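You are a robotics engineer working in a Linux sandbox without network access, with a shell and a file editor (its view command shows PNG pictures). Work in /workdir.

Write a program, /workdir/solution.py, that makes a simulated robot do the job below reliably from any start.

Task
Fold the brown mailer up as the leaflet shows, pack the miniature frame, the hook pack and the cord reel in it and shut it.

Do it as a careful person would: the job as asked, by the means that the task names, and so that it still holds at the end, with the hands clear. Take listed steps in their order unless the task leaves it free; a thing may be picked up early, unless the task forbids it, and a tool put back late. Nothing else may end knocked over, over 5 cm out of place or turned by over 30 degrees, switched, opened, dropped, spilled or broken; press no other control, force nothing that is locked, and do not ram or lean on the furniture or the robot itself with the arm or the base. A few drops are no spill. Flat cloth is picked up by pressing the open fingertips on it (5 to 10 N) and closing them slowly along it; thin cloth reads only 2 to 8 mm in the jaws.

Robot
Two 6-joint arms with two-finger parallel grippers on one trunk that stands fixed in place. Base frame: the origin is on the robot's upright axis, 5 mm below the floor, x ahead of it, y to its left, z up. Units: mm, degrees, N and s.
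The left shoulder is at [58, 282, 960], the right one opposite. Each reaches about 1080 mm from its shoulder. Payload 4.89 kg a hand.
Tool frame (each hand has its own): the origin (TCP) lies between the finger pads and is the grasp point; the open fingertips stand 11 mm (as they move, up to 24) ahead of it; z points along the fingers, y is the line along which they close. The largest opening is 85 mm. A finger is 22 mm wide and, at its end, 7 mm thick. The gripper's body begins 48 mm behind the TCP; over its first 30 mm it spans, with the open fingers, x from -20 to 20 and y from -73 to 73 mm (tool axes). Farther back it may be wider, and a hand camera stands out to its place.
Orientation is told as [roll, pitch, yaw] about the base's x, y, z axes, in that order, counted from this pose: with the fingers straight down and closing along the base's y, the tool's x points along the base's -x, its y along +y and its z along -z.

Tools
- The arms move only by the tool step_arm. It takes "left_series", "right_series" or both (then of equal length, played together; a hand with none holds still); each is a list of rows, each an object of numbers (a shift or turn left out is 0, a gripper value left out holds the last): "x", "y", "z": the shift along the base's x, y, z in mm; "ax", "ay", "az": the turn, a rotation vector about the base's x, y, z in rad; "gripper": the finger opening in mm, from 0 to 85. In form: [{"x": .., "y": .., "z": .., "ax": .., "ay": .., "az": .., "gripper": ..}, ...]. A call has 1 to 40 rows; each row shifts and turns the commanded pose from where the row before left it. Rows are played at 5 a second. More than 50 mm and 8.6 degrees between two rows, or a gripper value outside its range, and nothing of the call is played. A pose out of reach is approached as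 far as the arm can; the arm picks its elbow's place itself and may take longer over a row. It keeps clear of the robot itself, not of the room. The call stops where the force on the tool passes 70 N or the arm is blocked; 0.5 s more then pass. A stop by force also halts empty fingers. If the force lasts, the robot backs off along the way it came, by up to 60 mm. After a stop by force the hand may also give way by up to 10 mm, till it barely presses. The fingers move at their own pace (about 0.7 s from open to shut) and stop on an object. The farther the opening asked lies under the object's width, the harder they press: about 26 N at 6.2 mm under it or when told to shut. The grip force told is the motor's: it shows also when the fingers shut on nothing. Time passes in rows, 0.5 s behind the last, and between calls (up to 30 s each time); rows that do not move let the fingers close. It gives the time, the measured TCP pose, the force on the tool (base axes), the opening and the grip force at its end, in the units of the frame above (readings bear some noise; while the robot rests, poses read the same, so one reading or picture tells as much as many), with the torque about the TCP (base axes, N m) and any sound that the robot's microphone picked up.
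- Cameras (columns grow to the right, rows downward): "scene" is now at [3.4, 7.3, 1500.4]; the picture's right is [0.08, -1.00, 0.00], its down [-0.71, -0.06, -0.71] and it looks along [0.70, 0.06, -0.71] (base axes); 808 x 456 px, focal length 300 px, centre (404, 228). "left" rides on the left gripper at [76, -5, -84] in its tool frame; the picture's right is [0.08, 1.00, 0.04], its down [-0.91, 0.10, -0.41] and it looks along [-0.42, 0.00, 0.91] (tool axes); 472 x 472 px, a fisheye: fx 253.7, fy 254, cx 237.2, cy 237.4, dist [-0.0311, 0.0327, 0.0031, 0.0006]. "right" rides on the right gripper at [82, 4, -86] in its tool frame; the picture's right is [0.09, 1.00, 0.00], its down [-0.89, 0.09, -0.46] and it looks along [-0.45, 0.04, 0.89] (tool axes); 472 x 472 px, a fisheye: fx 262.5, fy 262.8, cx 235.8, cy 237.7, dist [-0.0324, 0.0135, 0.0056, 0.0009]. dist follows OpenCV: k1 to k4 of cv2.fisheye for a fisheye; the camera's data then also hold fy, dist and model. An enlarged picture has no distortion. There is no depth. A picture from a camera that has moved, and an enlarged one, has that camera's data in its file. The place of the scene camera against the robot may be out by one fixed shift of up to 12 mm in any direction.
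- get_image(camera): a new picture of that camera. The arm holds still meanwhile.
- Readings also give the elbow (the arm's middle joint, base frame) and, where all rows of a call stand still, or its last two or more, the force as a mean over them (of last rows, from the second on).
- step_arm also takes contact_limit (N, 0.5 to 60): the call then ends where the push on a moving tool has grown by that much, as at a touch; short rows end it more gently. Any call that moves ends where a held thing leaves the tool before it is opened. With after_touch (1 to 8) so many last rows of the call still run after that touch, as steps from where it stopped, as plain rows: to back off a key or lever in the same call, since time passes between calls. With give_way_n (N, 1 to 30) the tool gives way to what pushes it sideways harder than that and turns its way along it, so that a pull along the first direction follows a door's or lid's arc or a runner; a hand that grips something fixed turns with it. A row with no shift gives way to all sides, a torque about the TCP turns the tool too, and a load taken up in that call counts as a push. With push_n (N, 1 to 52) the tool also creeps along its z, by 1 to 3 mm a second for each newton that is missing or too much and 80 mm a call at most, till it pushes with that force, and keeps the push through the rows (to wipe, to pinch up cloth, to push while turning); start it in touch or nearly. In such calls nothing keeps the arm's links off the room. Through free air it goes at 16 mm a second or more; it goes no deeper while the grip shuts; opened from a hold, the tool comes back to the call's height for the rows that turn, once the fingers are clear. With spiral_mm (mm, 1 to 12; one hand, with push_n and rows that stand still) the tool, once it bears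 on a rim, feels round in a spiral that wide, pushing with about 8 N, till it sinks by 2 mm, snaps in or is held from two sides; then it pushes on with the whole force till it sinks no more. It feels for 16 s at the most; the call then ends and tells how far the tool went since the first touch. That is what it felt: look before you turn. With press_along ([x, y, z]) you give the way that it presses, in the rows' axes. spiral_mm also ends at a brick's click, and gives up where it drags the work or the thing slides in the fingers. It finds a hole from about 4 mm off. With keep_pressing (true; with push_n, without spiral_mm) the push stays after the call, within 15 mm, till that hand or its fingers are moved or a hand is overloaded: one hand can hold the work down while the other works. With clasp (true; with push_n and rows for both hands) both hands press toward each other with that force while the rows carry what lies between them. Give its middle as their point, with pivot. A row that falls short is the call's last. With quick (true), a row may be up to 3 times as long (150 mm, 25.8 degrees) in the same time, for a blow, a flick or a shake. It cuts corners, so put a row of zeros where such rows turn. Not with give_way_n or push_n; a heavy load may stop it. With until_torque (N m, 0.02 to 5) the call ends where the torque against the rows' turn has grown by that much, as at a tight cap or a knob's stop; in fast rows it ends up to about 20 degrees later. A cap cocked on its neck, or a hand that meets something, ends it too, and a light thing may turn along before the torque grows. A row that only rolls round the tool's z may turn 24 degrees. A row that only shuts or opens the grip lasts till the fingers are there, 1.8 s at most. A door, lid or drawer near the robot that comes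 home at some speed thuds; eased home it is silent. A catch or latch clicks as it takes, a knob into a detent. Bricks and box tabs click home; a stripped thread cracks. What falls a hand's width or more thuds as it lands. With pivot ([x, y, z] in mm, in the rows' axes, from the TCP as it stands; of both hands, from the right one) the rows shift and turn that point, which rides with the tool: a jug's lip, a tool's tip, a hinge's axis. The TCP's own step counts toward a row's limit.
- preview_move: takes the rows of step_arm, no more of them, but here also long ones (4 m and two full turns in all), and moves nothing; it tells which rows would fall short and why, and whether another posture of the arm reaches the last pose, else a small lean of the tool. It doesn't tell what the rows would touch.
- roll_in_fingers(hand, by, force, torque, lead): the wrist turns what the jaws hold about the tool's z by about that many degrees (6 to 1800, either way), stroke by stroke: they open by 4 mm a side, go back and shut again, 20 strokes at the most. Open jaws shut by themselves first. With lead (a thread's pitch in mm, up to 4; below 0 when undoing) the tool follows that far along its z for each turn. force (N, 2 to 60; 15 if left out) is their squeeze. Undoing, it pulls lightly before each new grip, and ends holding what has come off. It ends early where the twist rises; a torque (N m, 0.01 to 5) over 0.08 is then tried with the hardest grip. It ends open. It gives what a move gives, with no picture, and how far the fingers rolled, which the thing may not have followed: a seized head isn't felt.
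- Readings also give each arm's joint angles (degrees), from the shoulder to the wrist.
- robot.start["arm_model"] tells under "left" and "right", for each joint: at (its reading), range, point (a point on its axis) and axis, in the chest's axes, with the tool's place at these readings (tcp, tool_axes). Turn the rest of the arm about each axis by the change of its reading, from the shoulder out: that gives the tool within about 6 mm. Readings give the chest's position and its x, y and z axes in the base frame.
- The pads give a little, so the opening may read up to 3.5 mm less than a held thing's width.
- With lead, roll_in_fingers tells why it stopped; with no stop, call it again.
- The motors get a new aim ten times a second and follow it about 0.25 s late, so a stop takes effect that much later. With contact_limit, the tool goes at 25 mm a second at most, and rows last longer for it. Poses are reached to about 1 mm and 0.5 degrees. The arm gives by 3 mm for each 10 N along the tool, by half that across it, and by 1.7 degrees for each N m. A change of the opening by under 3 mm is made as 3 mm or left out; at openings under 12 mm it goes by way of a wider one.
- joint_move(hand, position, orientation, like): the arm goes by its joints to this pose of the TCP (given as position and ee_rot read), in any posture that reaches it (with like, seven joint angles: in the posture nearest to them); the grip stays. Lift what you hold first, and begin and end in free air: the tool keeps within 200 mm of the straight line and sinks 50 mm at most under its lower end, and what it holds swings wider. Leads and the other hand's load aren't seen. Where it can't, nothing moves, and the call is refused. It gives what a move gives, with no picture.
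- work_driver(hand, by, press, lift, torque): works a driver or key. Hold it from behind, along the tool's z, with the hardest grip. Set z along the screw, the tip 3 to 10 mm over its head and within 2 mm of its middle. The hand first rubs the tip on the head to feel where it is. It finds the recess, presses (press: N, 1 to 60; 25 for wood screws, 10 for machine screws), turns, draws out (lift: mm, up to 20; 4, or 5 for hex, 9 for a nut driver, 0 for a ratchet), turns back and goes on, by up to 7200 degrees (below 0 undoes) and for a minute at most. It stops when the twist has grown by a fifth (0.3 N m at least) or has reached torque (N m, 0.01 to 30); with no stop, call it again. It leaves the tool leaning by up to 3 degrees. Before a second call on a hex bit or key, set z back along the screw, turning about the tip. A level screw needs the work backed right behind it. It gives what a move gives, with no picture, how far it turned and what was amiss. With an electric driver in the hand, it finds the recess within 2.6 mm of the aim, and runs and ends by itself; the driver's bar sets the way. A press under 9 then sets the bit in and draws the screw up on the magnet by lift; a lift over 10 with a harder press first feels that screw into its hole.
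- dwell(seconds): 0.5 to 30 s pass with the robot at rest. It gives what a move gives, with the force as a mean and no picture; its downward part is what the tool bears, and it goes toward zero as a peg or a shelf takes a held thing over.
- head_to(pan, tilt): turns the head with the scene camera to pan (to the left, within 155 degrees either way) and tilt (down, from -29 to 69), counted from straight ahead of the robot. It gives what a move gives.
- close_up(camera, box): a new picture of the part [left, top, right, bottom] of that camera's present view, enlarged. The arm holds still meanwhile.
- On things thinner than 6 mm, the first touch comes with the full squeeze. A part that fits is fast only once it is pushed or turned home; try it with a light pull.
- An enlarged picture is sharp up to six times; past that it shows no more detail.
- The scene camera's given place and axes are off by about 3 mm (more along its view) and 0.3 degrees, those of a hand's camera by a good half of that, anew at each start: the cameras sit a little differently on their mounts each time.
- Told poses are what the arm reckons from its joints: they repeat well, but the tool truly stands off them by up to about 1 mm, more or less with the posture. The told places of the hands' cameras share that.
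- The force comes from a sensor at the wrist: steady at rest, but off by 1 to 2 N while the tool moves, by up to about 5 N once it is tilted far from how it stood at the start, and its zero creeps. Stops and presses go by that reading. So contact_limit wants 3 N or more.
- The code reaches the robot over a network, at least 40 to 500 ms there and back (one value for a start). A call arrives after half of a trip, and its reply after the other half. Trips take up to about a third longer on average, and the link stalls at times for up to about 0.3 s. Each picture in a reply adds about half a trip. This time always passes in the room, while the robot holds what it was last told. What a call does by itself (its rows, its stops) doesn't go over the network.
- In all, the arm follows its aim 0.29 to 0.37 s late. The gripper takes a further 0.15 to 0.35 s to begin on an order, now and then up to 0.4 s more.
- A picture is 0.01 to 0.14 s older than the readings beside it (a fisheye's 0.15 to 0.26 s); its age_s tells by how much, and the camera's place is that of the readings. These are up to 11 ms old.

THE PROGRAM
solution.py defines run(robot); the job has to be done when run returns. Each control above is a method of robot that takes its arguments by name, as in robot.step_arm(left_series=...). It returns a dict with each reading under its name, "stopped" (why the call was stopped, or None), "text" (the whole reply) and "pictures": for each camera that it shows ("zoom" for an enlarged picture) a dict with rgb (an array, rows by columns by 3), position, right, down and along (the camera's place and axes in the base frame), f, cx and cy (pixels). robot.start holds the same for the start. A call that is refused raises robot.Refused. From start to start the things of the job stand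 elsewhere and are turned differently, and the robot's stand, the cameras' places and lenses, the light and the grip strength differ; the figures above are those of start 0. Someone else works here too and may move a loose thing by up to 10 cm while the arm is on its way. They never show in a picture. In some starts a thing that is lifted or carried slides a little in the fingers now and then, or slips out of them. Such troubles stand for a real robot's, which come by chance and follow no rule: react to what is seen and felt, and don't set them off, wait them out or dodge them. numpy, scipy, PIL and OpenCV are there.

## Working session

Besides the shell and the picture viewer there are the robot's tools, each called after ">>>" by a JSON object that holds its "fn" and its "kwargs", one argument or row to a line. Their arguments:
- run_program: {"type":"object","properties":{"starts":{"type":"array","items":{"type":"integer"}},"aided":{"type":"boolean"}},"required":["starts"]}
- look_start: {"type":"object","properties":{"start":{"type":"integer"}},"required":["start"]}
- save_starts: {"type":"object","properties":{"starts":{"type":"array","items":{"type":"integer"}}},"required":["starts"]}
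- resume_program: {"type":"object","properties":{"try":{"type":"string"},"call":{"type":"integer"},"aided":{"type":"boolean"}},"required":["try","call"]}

Start 0 reads:
time_s: 0.0
left_position: [615.2, 279.5, 1001.3]
left_ee_rot: [0.0, 0.0, 0.0]
left_contact_force: [0.0, 0.0, 0.0]
left_torque: [0.0, 0.0, 0.0]
left_width: 85.1
left_finger_force: 0.2
left_joint angles: [0.7, 11.9, 0.0, 97.8, 109.7, 90.0, 0.7]
left_elbow: [147.8, 411.9, 1375.9]
right_position: [512.0, -227.6, 1072.0]
right_ee_rot: [0.0, 0.0, 0.0]
right_contact_force: [0.0, 0.0, 0.0]
right_torque: [0.0, 0.0, 0.0]
right_width: 85.1
right_finger_force: 0.3
right_joint angles: [7.2, -1.7, 0.0, 102.1, 100.4, 90.0, 7.2]
right_elbow: [46.1, -414.9, 1384.9]
chest position: [0.2, 0.1, 960.0]
chest axes: [[1.0, 0.0, 0.0], [0.0, 1.0, 0.0], [0.0, 0.0, 1.0]]
head pan, tilt: [4.6, 45.0]
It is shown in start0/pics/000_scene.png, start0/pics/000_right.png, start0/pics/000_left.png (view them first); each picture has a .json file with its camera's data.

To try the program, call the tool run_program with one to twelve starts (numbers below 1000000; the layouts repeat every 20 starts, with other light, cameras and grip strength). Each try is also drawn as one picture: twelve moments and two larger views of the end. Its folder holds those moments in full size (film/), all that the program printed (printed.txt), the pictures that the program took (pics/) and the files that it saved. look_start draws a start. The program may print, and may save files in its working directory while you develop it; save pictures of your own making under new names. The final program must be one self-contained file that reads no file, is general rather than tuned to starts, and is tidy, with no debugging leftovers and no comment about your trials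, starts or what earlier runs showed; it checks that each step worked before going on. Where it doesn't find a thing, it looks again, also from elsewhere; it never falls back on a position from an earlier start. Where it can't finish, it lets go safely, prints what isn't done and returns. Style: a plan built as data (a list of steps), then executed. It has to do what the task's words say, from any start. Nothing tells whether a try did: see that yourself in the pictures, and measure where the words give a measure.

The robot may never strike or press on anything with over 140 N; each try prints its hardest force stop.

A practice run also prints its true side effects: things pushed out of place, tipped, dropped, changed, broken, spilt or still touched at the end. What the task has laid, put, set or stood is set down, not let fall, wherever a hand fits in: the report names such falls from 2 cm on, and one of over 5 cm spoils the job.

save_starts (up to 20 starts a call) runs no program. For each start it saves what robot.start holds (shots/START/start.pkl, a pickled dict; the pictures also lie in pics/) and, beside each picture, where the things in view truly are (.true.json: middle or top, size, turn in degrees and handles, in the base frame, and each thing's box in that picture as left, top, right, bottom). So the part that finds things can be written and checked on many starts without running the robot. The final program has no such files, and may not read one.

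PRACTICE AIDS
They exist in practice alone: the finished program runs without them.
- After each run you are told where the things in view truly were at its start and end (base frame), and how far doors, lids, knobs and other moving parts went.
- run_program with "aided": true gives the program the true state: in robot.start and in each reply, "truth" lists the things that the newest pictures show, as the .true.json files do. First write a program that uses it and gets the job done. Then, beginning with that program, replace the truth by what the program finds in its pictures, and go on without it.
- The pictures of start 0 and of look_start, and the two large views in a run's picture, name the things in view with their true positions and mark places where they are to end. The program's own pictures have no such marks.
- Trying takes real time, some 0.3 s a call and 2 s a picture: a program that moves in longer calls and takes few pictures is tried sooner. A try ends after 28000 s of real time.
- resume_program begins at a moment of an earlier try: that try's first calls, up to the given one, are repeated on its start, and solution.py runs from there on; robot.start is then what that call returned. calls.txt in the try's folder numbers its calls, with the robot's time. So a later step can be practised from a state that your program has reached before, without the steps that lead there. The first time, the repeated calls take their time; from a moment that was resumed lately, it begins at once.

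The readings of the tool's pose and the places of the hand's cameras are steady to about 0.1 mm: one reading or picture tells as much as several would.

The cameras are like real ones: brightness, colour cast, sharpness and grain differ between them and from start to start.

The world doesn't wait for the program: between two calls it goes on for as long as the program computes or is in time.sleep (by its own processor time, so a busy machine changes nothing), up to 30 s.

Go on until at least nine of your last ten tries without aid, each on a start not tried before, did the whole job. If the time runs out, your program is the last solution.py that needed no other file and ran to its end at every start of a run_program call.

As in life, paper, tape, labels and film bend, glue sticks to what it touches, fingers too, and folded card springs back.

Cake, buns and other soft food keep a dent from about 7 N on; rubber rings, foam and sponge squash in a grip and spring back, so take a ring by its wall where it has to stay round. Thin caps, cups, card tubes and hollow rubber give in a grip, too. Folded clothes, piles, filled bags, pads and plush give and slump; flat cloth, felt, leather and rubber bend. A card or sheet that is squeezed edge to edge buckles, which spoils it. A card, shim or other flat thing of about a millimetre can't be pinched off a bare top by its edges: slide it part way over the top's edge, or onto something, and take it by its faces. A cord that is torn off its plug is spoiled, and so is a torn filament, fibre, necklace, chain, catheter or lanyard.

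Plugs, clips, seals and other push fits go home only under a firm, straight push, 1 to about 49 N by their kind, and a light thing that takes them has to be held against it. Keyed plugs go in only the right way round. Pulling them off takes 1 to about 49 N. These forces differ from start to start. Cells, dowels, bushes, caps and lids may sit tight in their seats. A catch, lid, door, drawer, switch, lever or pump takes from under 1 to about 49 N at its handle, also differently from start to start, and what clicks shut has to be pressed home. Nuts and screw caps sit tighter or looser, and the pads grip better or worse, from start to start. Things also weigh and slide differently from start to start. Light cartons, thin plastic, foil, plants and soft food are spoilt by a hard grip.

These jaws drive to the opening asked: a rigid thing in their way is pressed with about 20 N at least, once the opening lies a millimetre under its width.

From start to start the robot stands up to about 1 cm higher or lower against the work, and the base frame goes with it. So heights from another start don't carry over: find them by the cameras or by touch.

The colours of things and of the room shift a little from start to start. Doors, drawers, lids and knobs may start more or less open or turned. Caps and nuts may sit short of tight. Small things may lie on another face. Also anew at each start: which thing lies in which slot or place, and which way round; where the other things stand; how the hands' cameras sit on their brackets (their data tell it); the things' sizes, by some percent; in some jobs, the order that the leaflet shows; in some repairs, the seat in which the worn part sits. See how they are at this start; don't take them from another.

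```bash
cd /workdir && ls -laR . | head -50 && cat start0/pics/*.json
```

```text
.:
total 16
drwxr-xr-x  4 agent agent 4096 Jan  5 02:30 .
drwxr-xr-x 22 root  root  4096 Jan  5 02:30 ..
drwxr-xr-x  2 agent agent 4096 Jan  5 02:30 pics
drwxr-xr-x  3 agent agent 4096 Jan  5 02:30 start0

./pics:
total 8
drwxr-xr-x 2 agent agent 4096 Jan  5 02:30 .
drwxr-xr-x 4 agent agent 4096 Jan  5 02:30 ..

./start0:
total 12
drwxr-xr-x 3 agent agent 4096 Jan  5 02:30 .
drwxr-xr-x 4 agent agent 4096 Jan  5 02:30 ..
drwxr-xr-x 2 agent agent 4096 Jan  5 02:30 pics

./start0/pics:
total 1220
drwxr-xr-x 2 agent agent   4096 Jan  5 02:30 .
drwxr-xr-x 3 agent agent   4096 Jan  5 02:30 ..
-rw-r--r-- 1 agent agent    273 Jan  1  1970 000_left.json
-rw-r--r-- 1 agent agent 341435 Jan  1  1970 000_left.png
-rw-r--r-- 1 agent agent    274 Jan  1  1970 000_right.json
-rw-r--r-- 1 agent agent 367971 Jan  1  1970 000_right.png
-rw-r--r-- 1 agent agent    192 Jan  1  1970 000_scene.json
-rw-r--r-- 1 agent agent 515205 Jan  1  1970 000_scene.png
{"position": [540.4, 273.1, 1085.7], "right": [-0.0855, 0.9954, -0.0431], "down": [0.9056, 0.0957, 0.413], "along": [0.4152, -0.0037, -0.9097], "f": 253.7, "cx": 237.2, "cy": 237.4, "fy": 254.0, "dist": [-0.0311, 0.0327, 0.0031, 0.0006], "model": "fisheye", "age_s": 0.193}{"position": [429.9, -224.7, 1159.1], "right": [-0.0948, 0.9955, -0.0032], "down": [0.8859, 0.0859, 0.4557], "along": [0.4539, 0.0404, -0.8901], "f": 262.5, "cx": 235.8, "cy": 237.7, "fy": 262.8, "dist": [-0.0324, 0.0135, 0.0056, 0.0009], "model": "fisheye", "age_s": 0.207}{"position": [3.4, 7.3, 1500.4], "right": [0.0808, -0.9967, 0.0], "down": [-0.7054, -0.0572, -0.7065], "along": [0.7042, 0.0571, -0.7077], "f": 300.3, "cx": 404.0, "cy": 228.0, "age_s": 0.053}
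```

View /workdir/start0/pics/000_scene.png

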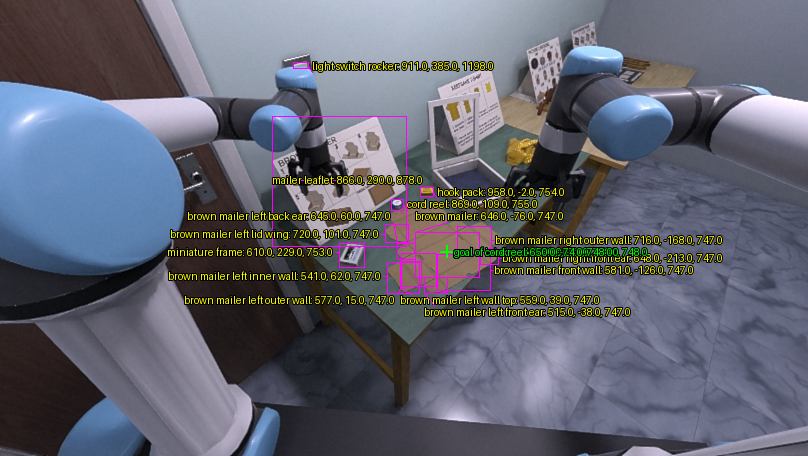

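View /workdir/start0/pics/000_right.png

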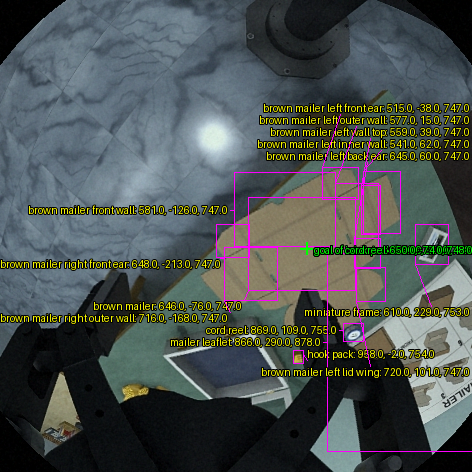

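View /workdir/start0/pics/000_left.png

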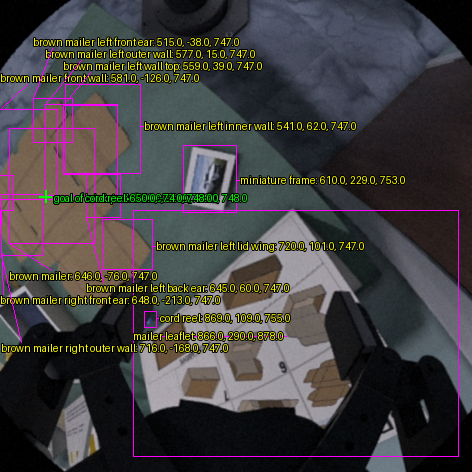

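>>> {"fn": "save_starts", "kwargs": {
  "starts": [0,1,2,3,4,5,6,7,8,9,10,11,12,13,14,15,16,17,18,19]
}}

```text
shots/0: start.pkl, pics/000_scene.true.json, pics/000_right.true.json, pics/000_left.true.json
shots/1: start.pkl, pics/000_scene.true.json, pics/000_right.true.json, pics/000_left.true.json
shots/2: start.pkl, pics/000_scene.true.json, pics/000_right.true.json, pics/000_left.true.json
shots/3: start.pkl, pics/000_scene.true.json, pics/000_right.true.json, pics/000_left.true.json
shots/4: start.pkl, pics/000_scene.true.json, pics/000_right.true.json, pics/000_left.true.json
shots/5: start.pkl, pics/000_scene.true.json, pics/000_right.true.json, pics/000_left.true.json
shots/6: start.pkl, pics/000_scene.true.json, pics/000_right.true.json, pics/000_left.true.json
shots/7: start.pkl, pics/000_scene.true.json, pics/000_right.true.json, pics/000_left.true.json
shots/8: start.pkl, pics/000_scene.true.json, pics/000_right.true.json, pics/000_left.true.json
shots/9: start.pkl, pics/000_scene.true.json, pics/000_right.true.json, pics/000_left.true.json
shots/10: start.pkl, pics/000_scene.true.json, pics/000_right.true.json, pics/000_left.true.json
shots/11: start.pkl, pics/000_scene.true.json, pics/000_right.true.json, pics/000_left.true.json
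shots/12: start.pkl, pics/000_scene.true.json, pics/000_right.true.json, pics/000_left.true.json
shots/13: start.pkl, pics/000_scene.true.json, pics/000_right.true.json, pics/000_left.true.json
shots/14: start.pkl, pics/000_scene.true.json, pics/000_right.true.json, pics/000_left.true.json
shots/15: start.pkl, pics/000_scene.true.json, pics/000_right.true.json, pics/000_left.true.json
shots/16: start.pkl, pics/000_scene.true.json, pics/000_right.true.json, pics/000_left.true.json
shots/17: start.pkl, pics/000_scene.true.json, pics/000_right.true.json, pics/000_left.true.json
shots/18: start.pkl, pics/000_scene.true.json, pics/000_right.true.json, pics/000_left.true.json
shots/19: start.pkl, pics/000_scene.true.json, pics/000_right.true.json, pics/000_left.true.json
```

```bash
cd /workdir && nproc && free -g && python3 -c "
import sys, numpy, scipy, cv2, PIL; print(sys.version, numpy.__version__, scipy.__version__, cv2.__version__, PIL.__version__)"; pip list 2>/dev/null | head -50
```

```text
2
               total        used        free      shared  buff/cache   available
Mem:               3           0           3           0           0           3
Swap:              0           0           0
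3.13.15 (main, Aug  5 2026, 12:25:43) [GCC 15.3.0] 2.3.5 1.16.1 4.12.0 12.3.0
```

```bash
cd /workdir && cat shots/0/pics/000_scene.true.json; echo; cat shots/0/pics/000_right.true.json; echo; python3 -c "
import pickle
s=pickle.load(open('shots/0/start.pkl','rb'))
for k,v in s.items():
    if k=='pictures':
        for c,p in v.items(): print(c,{a:(b if a!='rgb' else b.shape) for a,b in p.items()})
    else: print(k,':',v)
"
```

```text
{"time_s": 0.0, "things": [{"name": "brown mailer", "centre": [646.0, -76.0, 747.0], "size": [176.0, 113.0, 3.0], "yaw": -53.0, "tilt": 0, "foot_top_z": [745.0, 748.0], "box": [415, 232, 479, 277]}, {"name": "miniature frame", "centre": [610.0, 229.0, 753.0], "size": [77.0, 56.0, 17.0], "yaw": 172.0, "tilt": 0, "foot_top_z": [745.0, 762.0], "box": [339, 243, 364, 267]}, {"name": "brown mailer inside", "top": [650.0, -74.0, 748.0], "size": [132.0, 86.0], "yaw": -53.0}, {"name": "hook pack", "centre": [958.0, -2.0, 754.0], "size": [47.0, 34.0, 17.0], "yaw": 97.0, "tilt": 0, "foot_top_z": [745.0, 762.0], "box": [420, 187, 433, 196]}, {"name": "cord reel", "centre": [869.0, 109.0, 755.0], "size": [42.0, 42.0, 19.0], "yaw": -75.0, "tilt": 0, "foot_top_z": [745.0, 764.0], "box": [391, 199, 403, 210]}, {"name": "mailer leaflet", "centre": [866.0, 290.0, 878.0], "size": [420.0, 193.0, 265.0], "yaw": -39.0, "tilt": 0, "foot_top_z": [745.0, 1010.0], "box": [272, 116, 406, 246]}, {"name": "brown mailer left lid wing", "centre": [720.0, 101.0, 747.0], "handles": [[720.0, 121.0, 747.0]], "moves": "turns", "axis": [0.8, 0.61, 0.0], "pivot": [729.0, 84.0, 747.0], "now": 0.0, "shut_open": [90.0, 0.0], "box": [385, 224, 408, 242]}, {"name": "brown mailer left back ear", "centre": [645.0, 60.0, 747.0], "handles": [[630.0, 74.0, 747.0]], "moves": "turns",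 "axis": [0.8, 0.61, 0.0], "pivot": [662.0, 42.0, 747.0], "now": 0.0, "shut_open": [90.0, 0.0], "box": [397, 243, 415, 259]}, {"name": "brown mailer left inner wall", "centre": [541.0, 62.0, 747.0], "handles": [[530.0, 77.0, 747.0]], "moves": "turns", "axis": [0.8, 0.61, 0.0], "pivot": [557.0, 42.0, 747.0], "now": 0.0, "shut_open": [90.0, 0.0], "box": [387, 262, 419, 293]}, {"name": "brown mailer front wall", "centre": [581.0, -126.0, 747.0], "moves": "turns", "axis": [-0.61, 0.8, 0.0], "pivot": [601.0, -110.0, 747.0], "now": 0.0, "shut_open": [90.0, 0.0], "box": [437, 254, 490, 290]}, {"name": "brown mailer right front ear", "centre": [648.0, -213.0, 747.0], "handles": [[663.0, -226.0, 747.0]], "moves": "turns", "axis": [-0.8, -0.61, 0.0], "pivot": [631.0, -195.0, 747.0], "now": -0.0, "shut_open": [90.0, 0.0], "box": [480, 248, 498, 264]}, {"name": "brown mailer left wall top", "centre": [559.0, 39.0, 747.0], "moves": "turns", "axis": [0.8, 0.61, 0.0], "pivot": [561.0, 36.0, 747.0], "now": 0.0, "shut_open": [90.0, 0.0], "box": [400, 261, 421, 286]}, {"name": "brown mailer left outer wall", "centre": [577.0, 15.0, 747.0], "moves": "turns", "axis": [0.8, 0.61, 0.0], "pivot": [593.0, -6.0, 747.0], "now": -0.0, "shut_open": [90.0, 0.0], "box": [401, 253, 436, 286]}, {"name": "light switch rocker", "centre": [911.0, 385.0, 1198.0], "handles": [[911.0, 385.0, 1178.0]], "moves": "turns", "axis": [0.78, -0.63, 0.0], "pivot": [911.0, 386.0, 1198.0], "now": 7.0, "shut_open": [-7.0, 7.0], "box": [293, 62, 308, 68]}, {"name": "brown mailer left front ear", "centre": [515.0, -38.0, 747.0], "handles": [[506.0, -20.0, 747.0]], "moves": "turns", "axis": [0.8, 0.61, 0.0], "pivot": [528.0, -59.0, 747.0], "now": -0.0, "shut_open": [90.0, 0.0], "box": [424, 277, 447, 293]}, {"name": "brown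 mailer right outer wall", "centre": [716.0, -168.0, 747.0], "moves": "turns", "axis": [-0.8, -0.61, 0.0], "pivot": [700.0, -147.0, 747.0], "now": -0.0, "shut_open": [90.0, 0.0], "box": [457, 226, 491, 253]}]}
{"time_s": 0.0, "things": [{"name": "brown mailer", "centre": [646.0, -76.0, 747.0], "size": [176.0, 113.0, 3.0], "yaw": -53.0, "tilt": 0, "foot_top_z": [745.0, 748.0], "box": [248, 197, 355, 290]}, {"name": "miniature frame", "centre": [610.0, 229.0, 753.0], "size": [77.0, 56.0, 17.0], "yaw": 172.0, "tilt": 0, "foot_top_z": [745.0, 762.0], "box": [415, 224, 448, 264]}, {"name": "brown mailer inside", "top": [650.0, -74.0, 748.0], "size": [132.0, 86.0], "yaw": -53.0}, {"name": "hook pack", "centre": [958.0, -2.0, 754.0], "size": [47.0, 34.0, 17.0], "yaw": 97.0, "tilt": 0, "foot_top_z": [745.0, 762.0], "box": [293, 350, 303, 363]}, {"name": "cord reel", "centre": [869.0, 109.0, 755.0], "size": [42.0, 42.0, 19.0], "yaw": -75.0, "tilt": 0, "foot_top_z": [745.0, 764.0], "box": [343, 323, 363, 341]}, {"name": "mailer leaflet", "centre": [866.0, 290.0, 878.0], "size": [420.0, 193.0, 265.0], "yaw": -39.0, "tilt": 0, "foot_top_z": [745.0, 1010.0], "box": [327, 253, 532, 451]}, {"name": "brown mailer left lid wing", "centre": [720.0, 101.0, 747.0], "handles": [[720.0, 121.0, 747.0]], "moves": "turns", "axis": [0.8, 0.61, 0.0], "pivot": [729.0, 84.0, 747.0], "now": 0.0, "shut_open": [90.0, 0.0], "box": [356, 267, 385, 301]}, {"name": "brown mailer left back ear", "centre": [645.0, 60.0, 747.0], "handles": [[630.0, 74.0, 747.0]], "moves": "turns", "axis": [0.8, 0.61, 0.0], "pivot": [662.0, 42.0, 747.0], "now": 0.0, "shut_open": [90.0, 0.0], "box": [354, 238, 380, 268]}, {"name": "brown mailer left inner wall", "centre": [541.0, 62.0, 747.0], "handles": [[530.0, 77.0, 747.0]],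 "moves": "turns", "axis": [0.8, 0.61, 0.0], "pivot": [557.0, 42.0, 747.0], "now": 0.0, "shut_open": [90.0, 0.0], "box": [363, 171, 400, 233]}, {"name": "brown mailer front wall", "centre": [581.0, -126.0, 747.0], "moves": "turns", "axis": [-0.61, 0.8, 0.0], "pivot": [601.0, -110.0, 747.0], "now": 0.0, "shut_open": [90.0, 0.0], "box": [234, 172, 335, 246]}, {"name": "brown mailer right front ear", "centre": [648.0, -213.0, 747.0], "handles": [[663.0, -226.0, 747.0]], "moves": "turns", "axis": [-0.8, -0.61, 0.0], "pivot": [631.0, -195.0, 747.0], "now": -0.0, "shut_open": [90.0, 0.0], "box": [216, 224, 249, 257]}, {"name": "brown mailer left wall top", "centre": [559.0, 39.0, 747.0], "moves": "turns", "axis": [0.8, 0.61, 0.0], "pivot": [561.0, 36.0, 747.0], "now": 0.0, "shut_open": [90.0, 0.0], "box": [361, 185, 380, 234]}, {"name": "brown mailer left outer wall", "centre": [577.0, 15.0, 747.0], "moves": "turns", "axis": [0.8, 0.61, 0.0], "pivot": [593.0, -6.0, 747.0], "now": -0.0, "shut_open": [90.0, 0.0], "box": [335, 183, 378, 248]}, {"name": "light switch rocker", "centre": [911.0, 385.0, 1198.0], "handles": [[911.0, 385.0, 1178.0]], "moves": "turns", "axis": [0.78, -0.63, 0.0], "pivot": [911.0, 386.0, 1198.0], "now": 7.0, "shut_open": [-7.0, 7.0]}, {"name": "brown mailer left front ear", "centre": [515.0, -38.0, 747.0], "handles": [[506.0, -20.0, 747.0]], "moves": "turns", "axis": [0.8, 0.61, 0.0], "pivot": [528.0, -59.0, 747.0], "now": -0.0, "shut_open": [90.0, 0.0], "box": [322, 167, 358, 199]}, {"name": "brown mailer right outer wall", "centre": [716.0, -168.0, 747.0], "moves": "turns", "axis": [-0.8, -0.61, 0.0], "pivot": [700.0, -147.0, 747.0], "now": -0.0, "shut_open": [90.0, 0.0], "box": [224, 247, 277, 300]}]}
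stopped : None
text : time_s: 0.0
left_position: [615.2, 279.5, 1001.3]
left_ee_rot: [0.0, 0.0, 0.0]
left_contact_force: [0.0, 0.0, 0.0]
left_torque: [0.0, 0.0, 0.0]
left_width: 85.1
left_finger_force: 0.2
left_joint angles: [0.7, 11.9, 0.0, 97.8, 109.7, 90.0, 0.7]
left_elbow: [147.8, 411.9, 1375.9]
right_position: [512.0, -227.6, 1072.0]
right_ee_rot: [0.0, 0.0, 0.0]
right_contact_force: [0.0, 0.0, 0.0]
right_torque: [0.0, 0.0, 0.0]
right_width: 85.1
right_finger_force: 0.3
right_joint angles: [7.2, -1.7, 0.0, 102.1, 100.4, 90.0, 7.2]
right_elbow: [46.1, -414.9, 1384.9]
chest position: [0.2, 0.1, 960.0]
chest axes: [[1.0, 0.0, 0.0], [0.0, 1.0, 0.0], [0.0, 0.0, 1.0]]
head pan, tilt: [4.6, 45.0]
time_s : 0.0
left_position : [615.2, 279.5, 1001.3]
left_ee_rot : [0.0, 0.0, 0.0]
left_contact_force : [0.0, 0.0, 0.0]
left_torque : [0.0, 0.0, 0.0]
left_width : 85.1
left_finger_force : 0.2
left_joint angles : [0.7, 11.9, 0.0, 97.8, 109.7, 90.0, 0.7]
left_elbow : [147.8, 411.9, 1375.9]
right_position : [512.0, -227.6, 1072.0]
right_ee_rot : [0.0, 0.0, 0.0]
right_contact_force : [0.0, 0.0, 0.0]
right_torque : [0.0, 0.0, 0.0]
right_width : 85.1
right_finger_force : 0.3
right_joint angles : [7.2, -1.7, 0.0, 102.1, 100.4, 90.0, 7.2]
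right_elbow : [46.1, -414.9, 1384.9]
chest position : [0.2, 0.1, 960.0]
chest axes : [[1.0, 0.0, 0.0], [0.0, 1.0, 0.0], [0.0, 0.0, 1.0]]
head pan, tilt : [4.6, 45.0]
scene {'position': array([   3.4,    7.3, 1500.4]), 'right': array([ 0.0808, -0.9967,  0.    ]), 'down': array([-0.7054, -0.0572, -0.7065]), 'along': array([ 0.7042,  0.0571, -0.7077]), 'f': 300.3, 'cx': 404.0, 'cy': 228.0, 'age_s': 0.053, 'rgb': (456, 808, 3)}
right {'position': array([ 429.9, -224.7, 1159.1]), 'right': array([-0.0948,  0.9955, -0.0032]), 'down': array([0.8859, 0.0859, 0.4557]), 'along': array([ 0.4539,  0.0404, -0.8901]), 'f': 262.5, 'cx': 235.8, 'cy': 237.7, 'fy': 262.8, 'dist': array([-0.0324,  0.0135,  0.0056,  0.0009]), 'model': 'fisheye', 'age_s': 0.207, 'rgb': (472, 472, 3)}
left {'position': array([ 540.4,  273.1, 1085.7]), 'right': array([-0.0855,  0.9954, -0.0431]), 'down': array([0.9056, 0.0957, 0.413 ]), 'along': array([ 0.4152, -0.0037, -0.9097]), 'f': 253.7, 'cx': 237.2, 'cy': 237.4, 'fy': 254.0, 'dist': array([-0.0311,  0.0327,  0.0031,  0.0006]), 'model': 'fisheye', 'age_s': 0.193, 'rgb': (472, 472, 3)}
arm_model : {'left': {'at': [0.65, 11.93, 0.0, 97.81, 109.74, 89.99, 0.68], 'range': [[-170.0, 170.0], [-95.0, 112.0], [0.0, 0.0], [2.0, 164.0], [-66.0, 273.0], [-170.0, 170.0], [-175.0, 175.0]], 'point': [[60.0, 420.0, 0.0], [58.4, 282.0, 0.0], [58.4, 282.0, 0.0], [147.8, 412.0, 415.8], [516.7, 407.8, 283.4], [515.3, 280.8, 283.4], [615.3, 279.7, 183.4]], 'axis': [[0.0, 0.0, -1.0], [0.0114, 0.9999, 0.0], [0.0, 0.0, 0.0], [0.0114, 0.9999, 0.0], [-0.0114, -0.9999, 0.0], [0.9999, -0.0114, 0.0], [0.0, 0.0002, 1.0]], 'slides': [False, False, False, False, False, False, False], 'tcp': [615.3, 279.6, 41.4], 'tool_axes': [[-1.0, -0.0004, 0.0], [-0.0004, 1.0, -0.0002], [0.0, -0.0002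, -1.0]]}, 'right': {'at': [7.21, -1.72, 0.0, 102.1, 100.38, 90.0, 7.22], 'range': [[-170.0, 170.0], [-95.0, 112.0], [0.0, 0.0], [2.0, 164.0], [-66.0, 273.0], [-170.0, 170.0], [-175.0, 175.0]], 'point': [[60.0, -420.0, 0.0], [42.7, -283.1, 0.0], [42.7, -283.1, 0.0], [46.5, -414.7, 424.8], [429.0, -366.2, 354.2], [413.1, -240.2, 354.2], [512.3, -227.7, 254.2]], 'axis': [[0.0, 0.0, 1.0], [-0.1256, 0.9921, 0.0], [0.0, 0.0, 0.0], [-0.1256, 0.9921, 0.0], [0.1256, -0.9921, 0.0], [-0.9921, -0.1256, 0.0], [0.0, 0.0001, -1.0]], 'slides': [False, False, False, False, False, False, False], 'tcp': [512.3, -227.7, 112.2], 'tool_axes': [[-1.0, 0.0, 0.0], [0.0, 1.0, 0.0001], [0.0, 0.0001, -1.0]]}}
```

```bash
cd /workdir && mkdir -p dev && python3 -c "
from PIL import Image
for g in range(2):
    W=Image.new('RGB',(808*2,456*5))
    for i in range(10):
        W.paste(Image.open(f'shots/{g*10+i}/pics/000_scene.png'),((i%2)*808,(i//2)*456))
    W.save(f'dev/scenes{g}.png')
"
```

```text
(no output)
```

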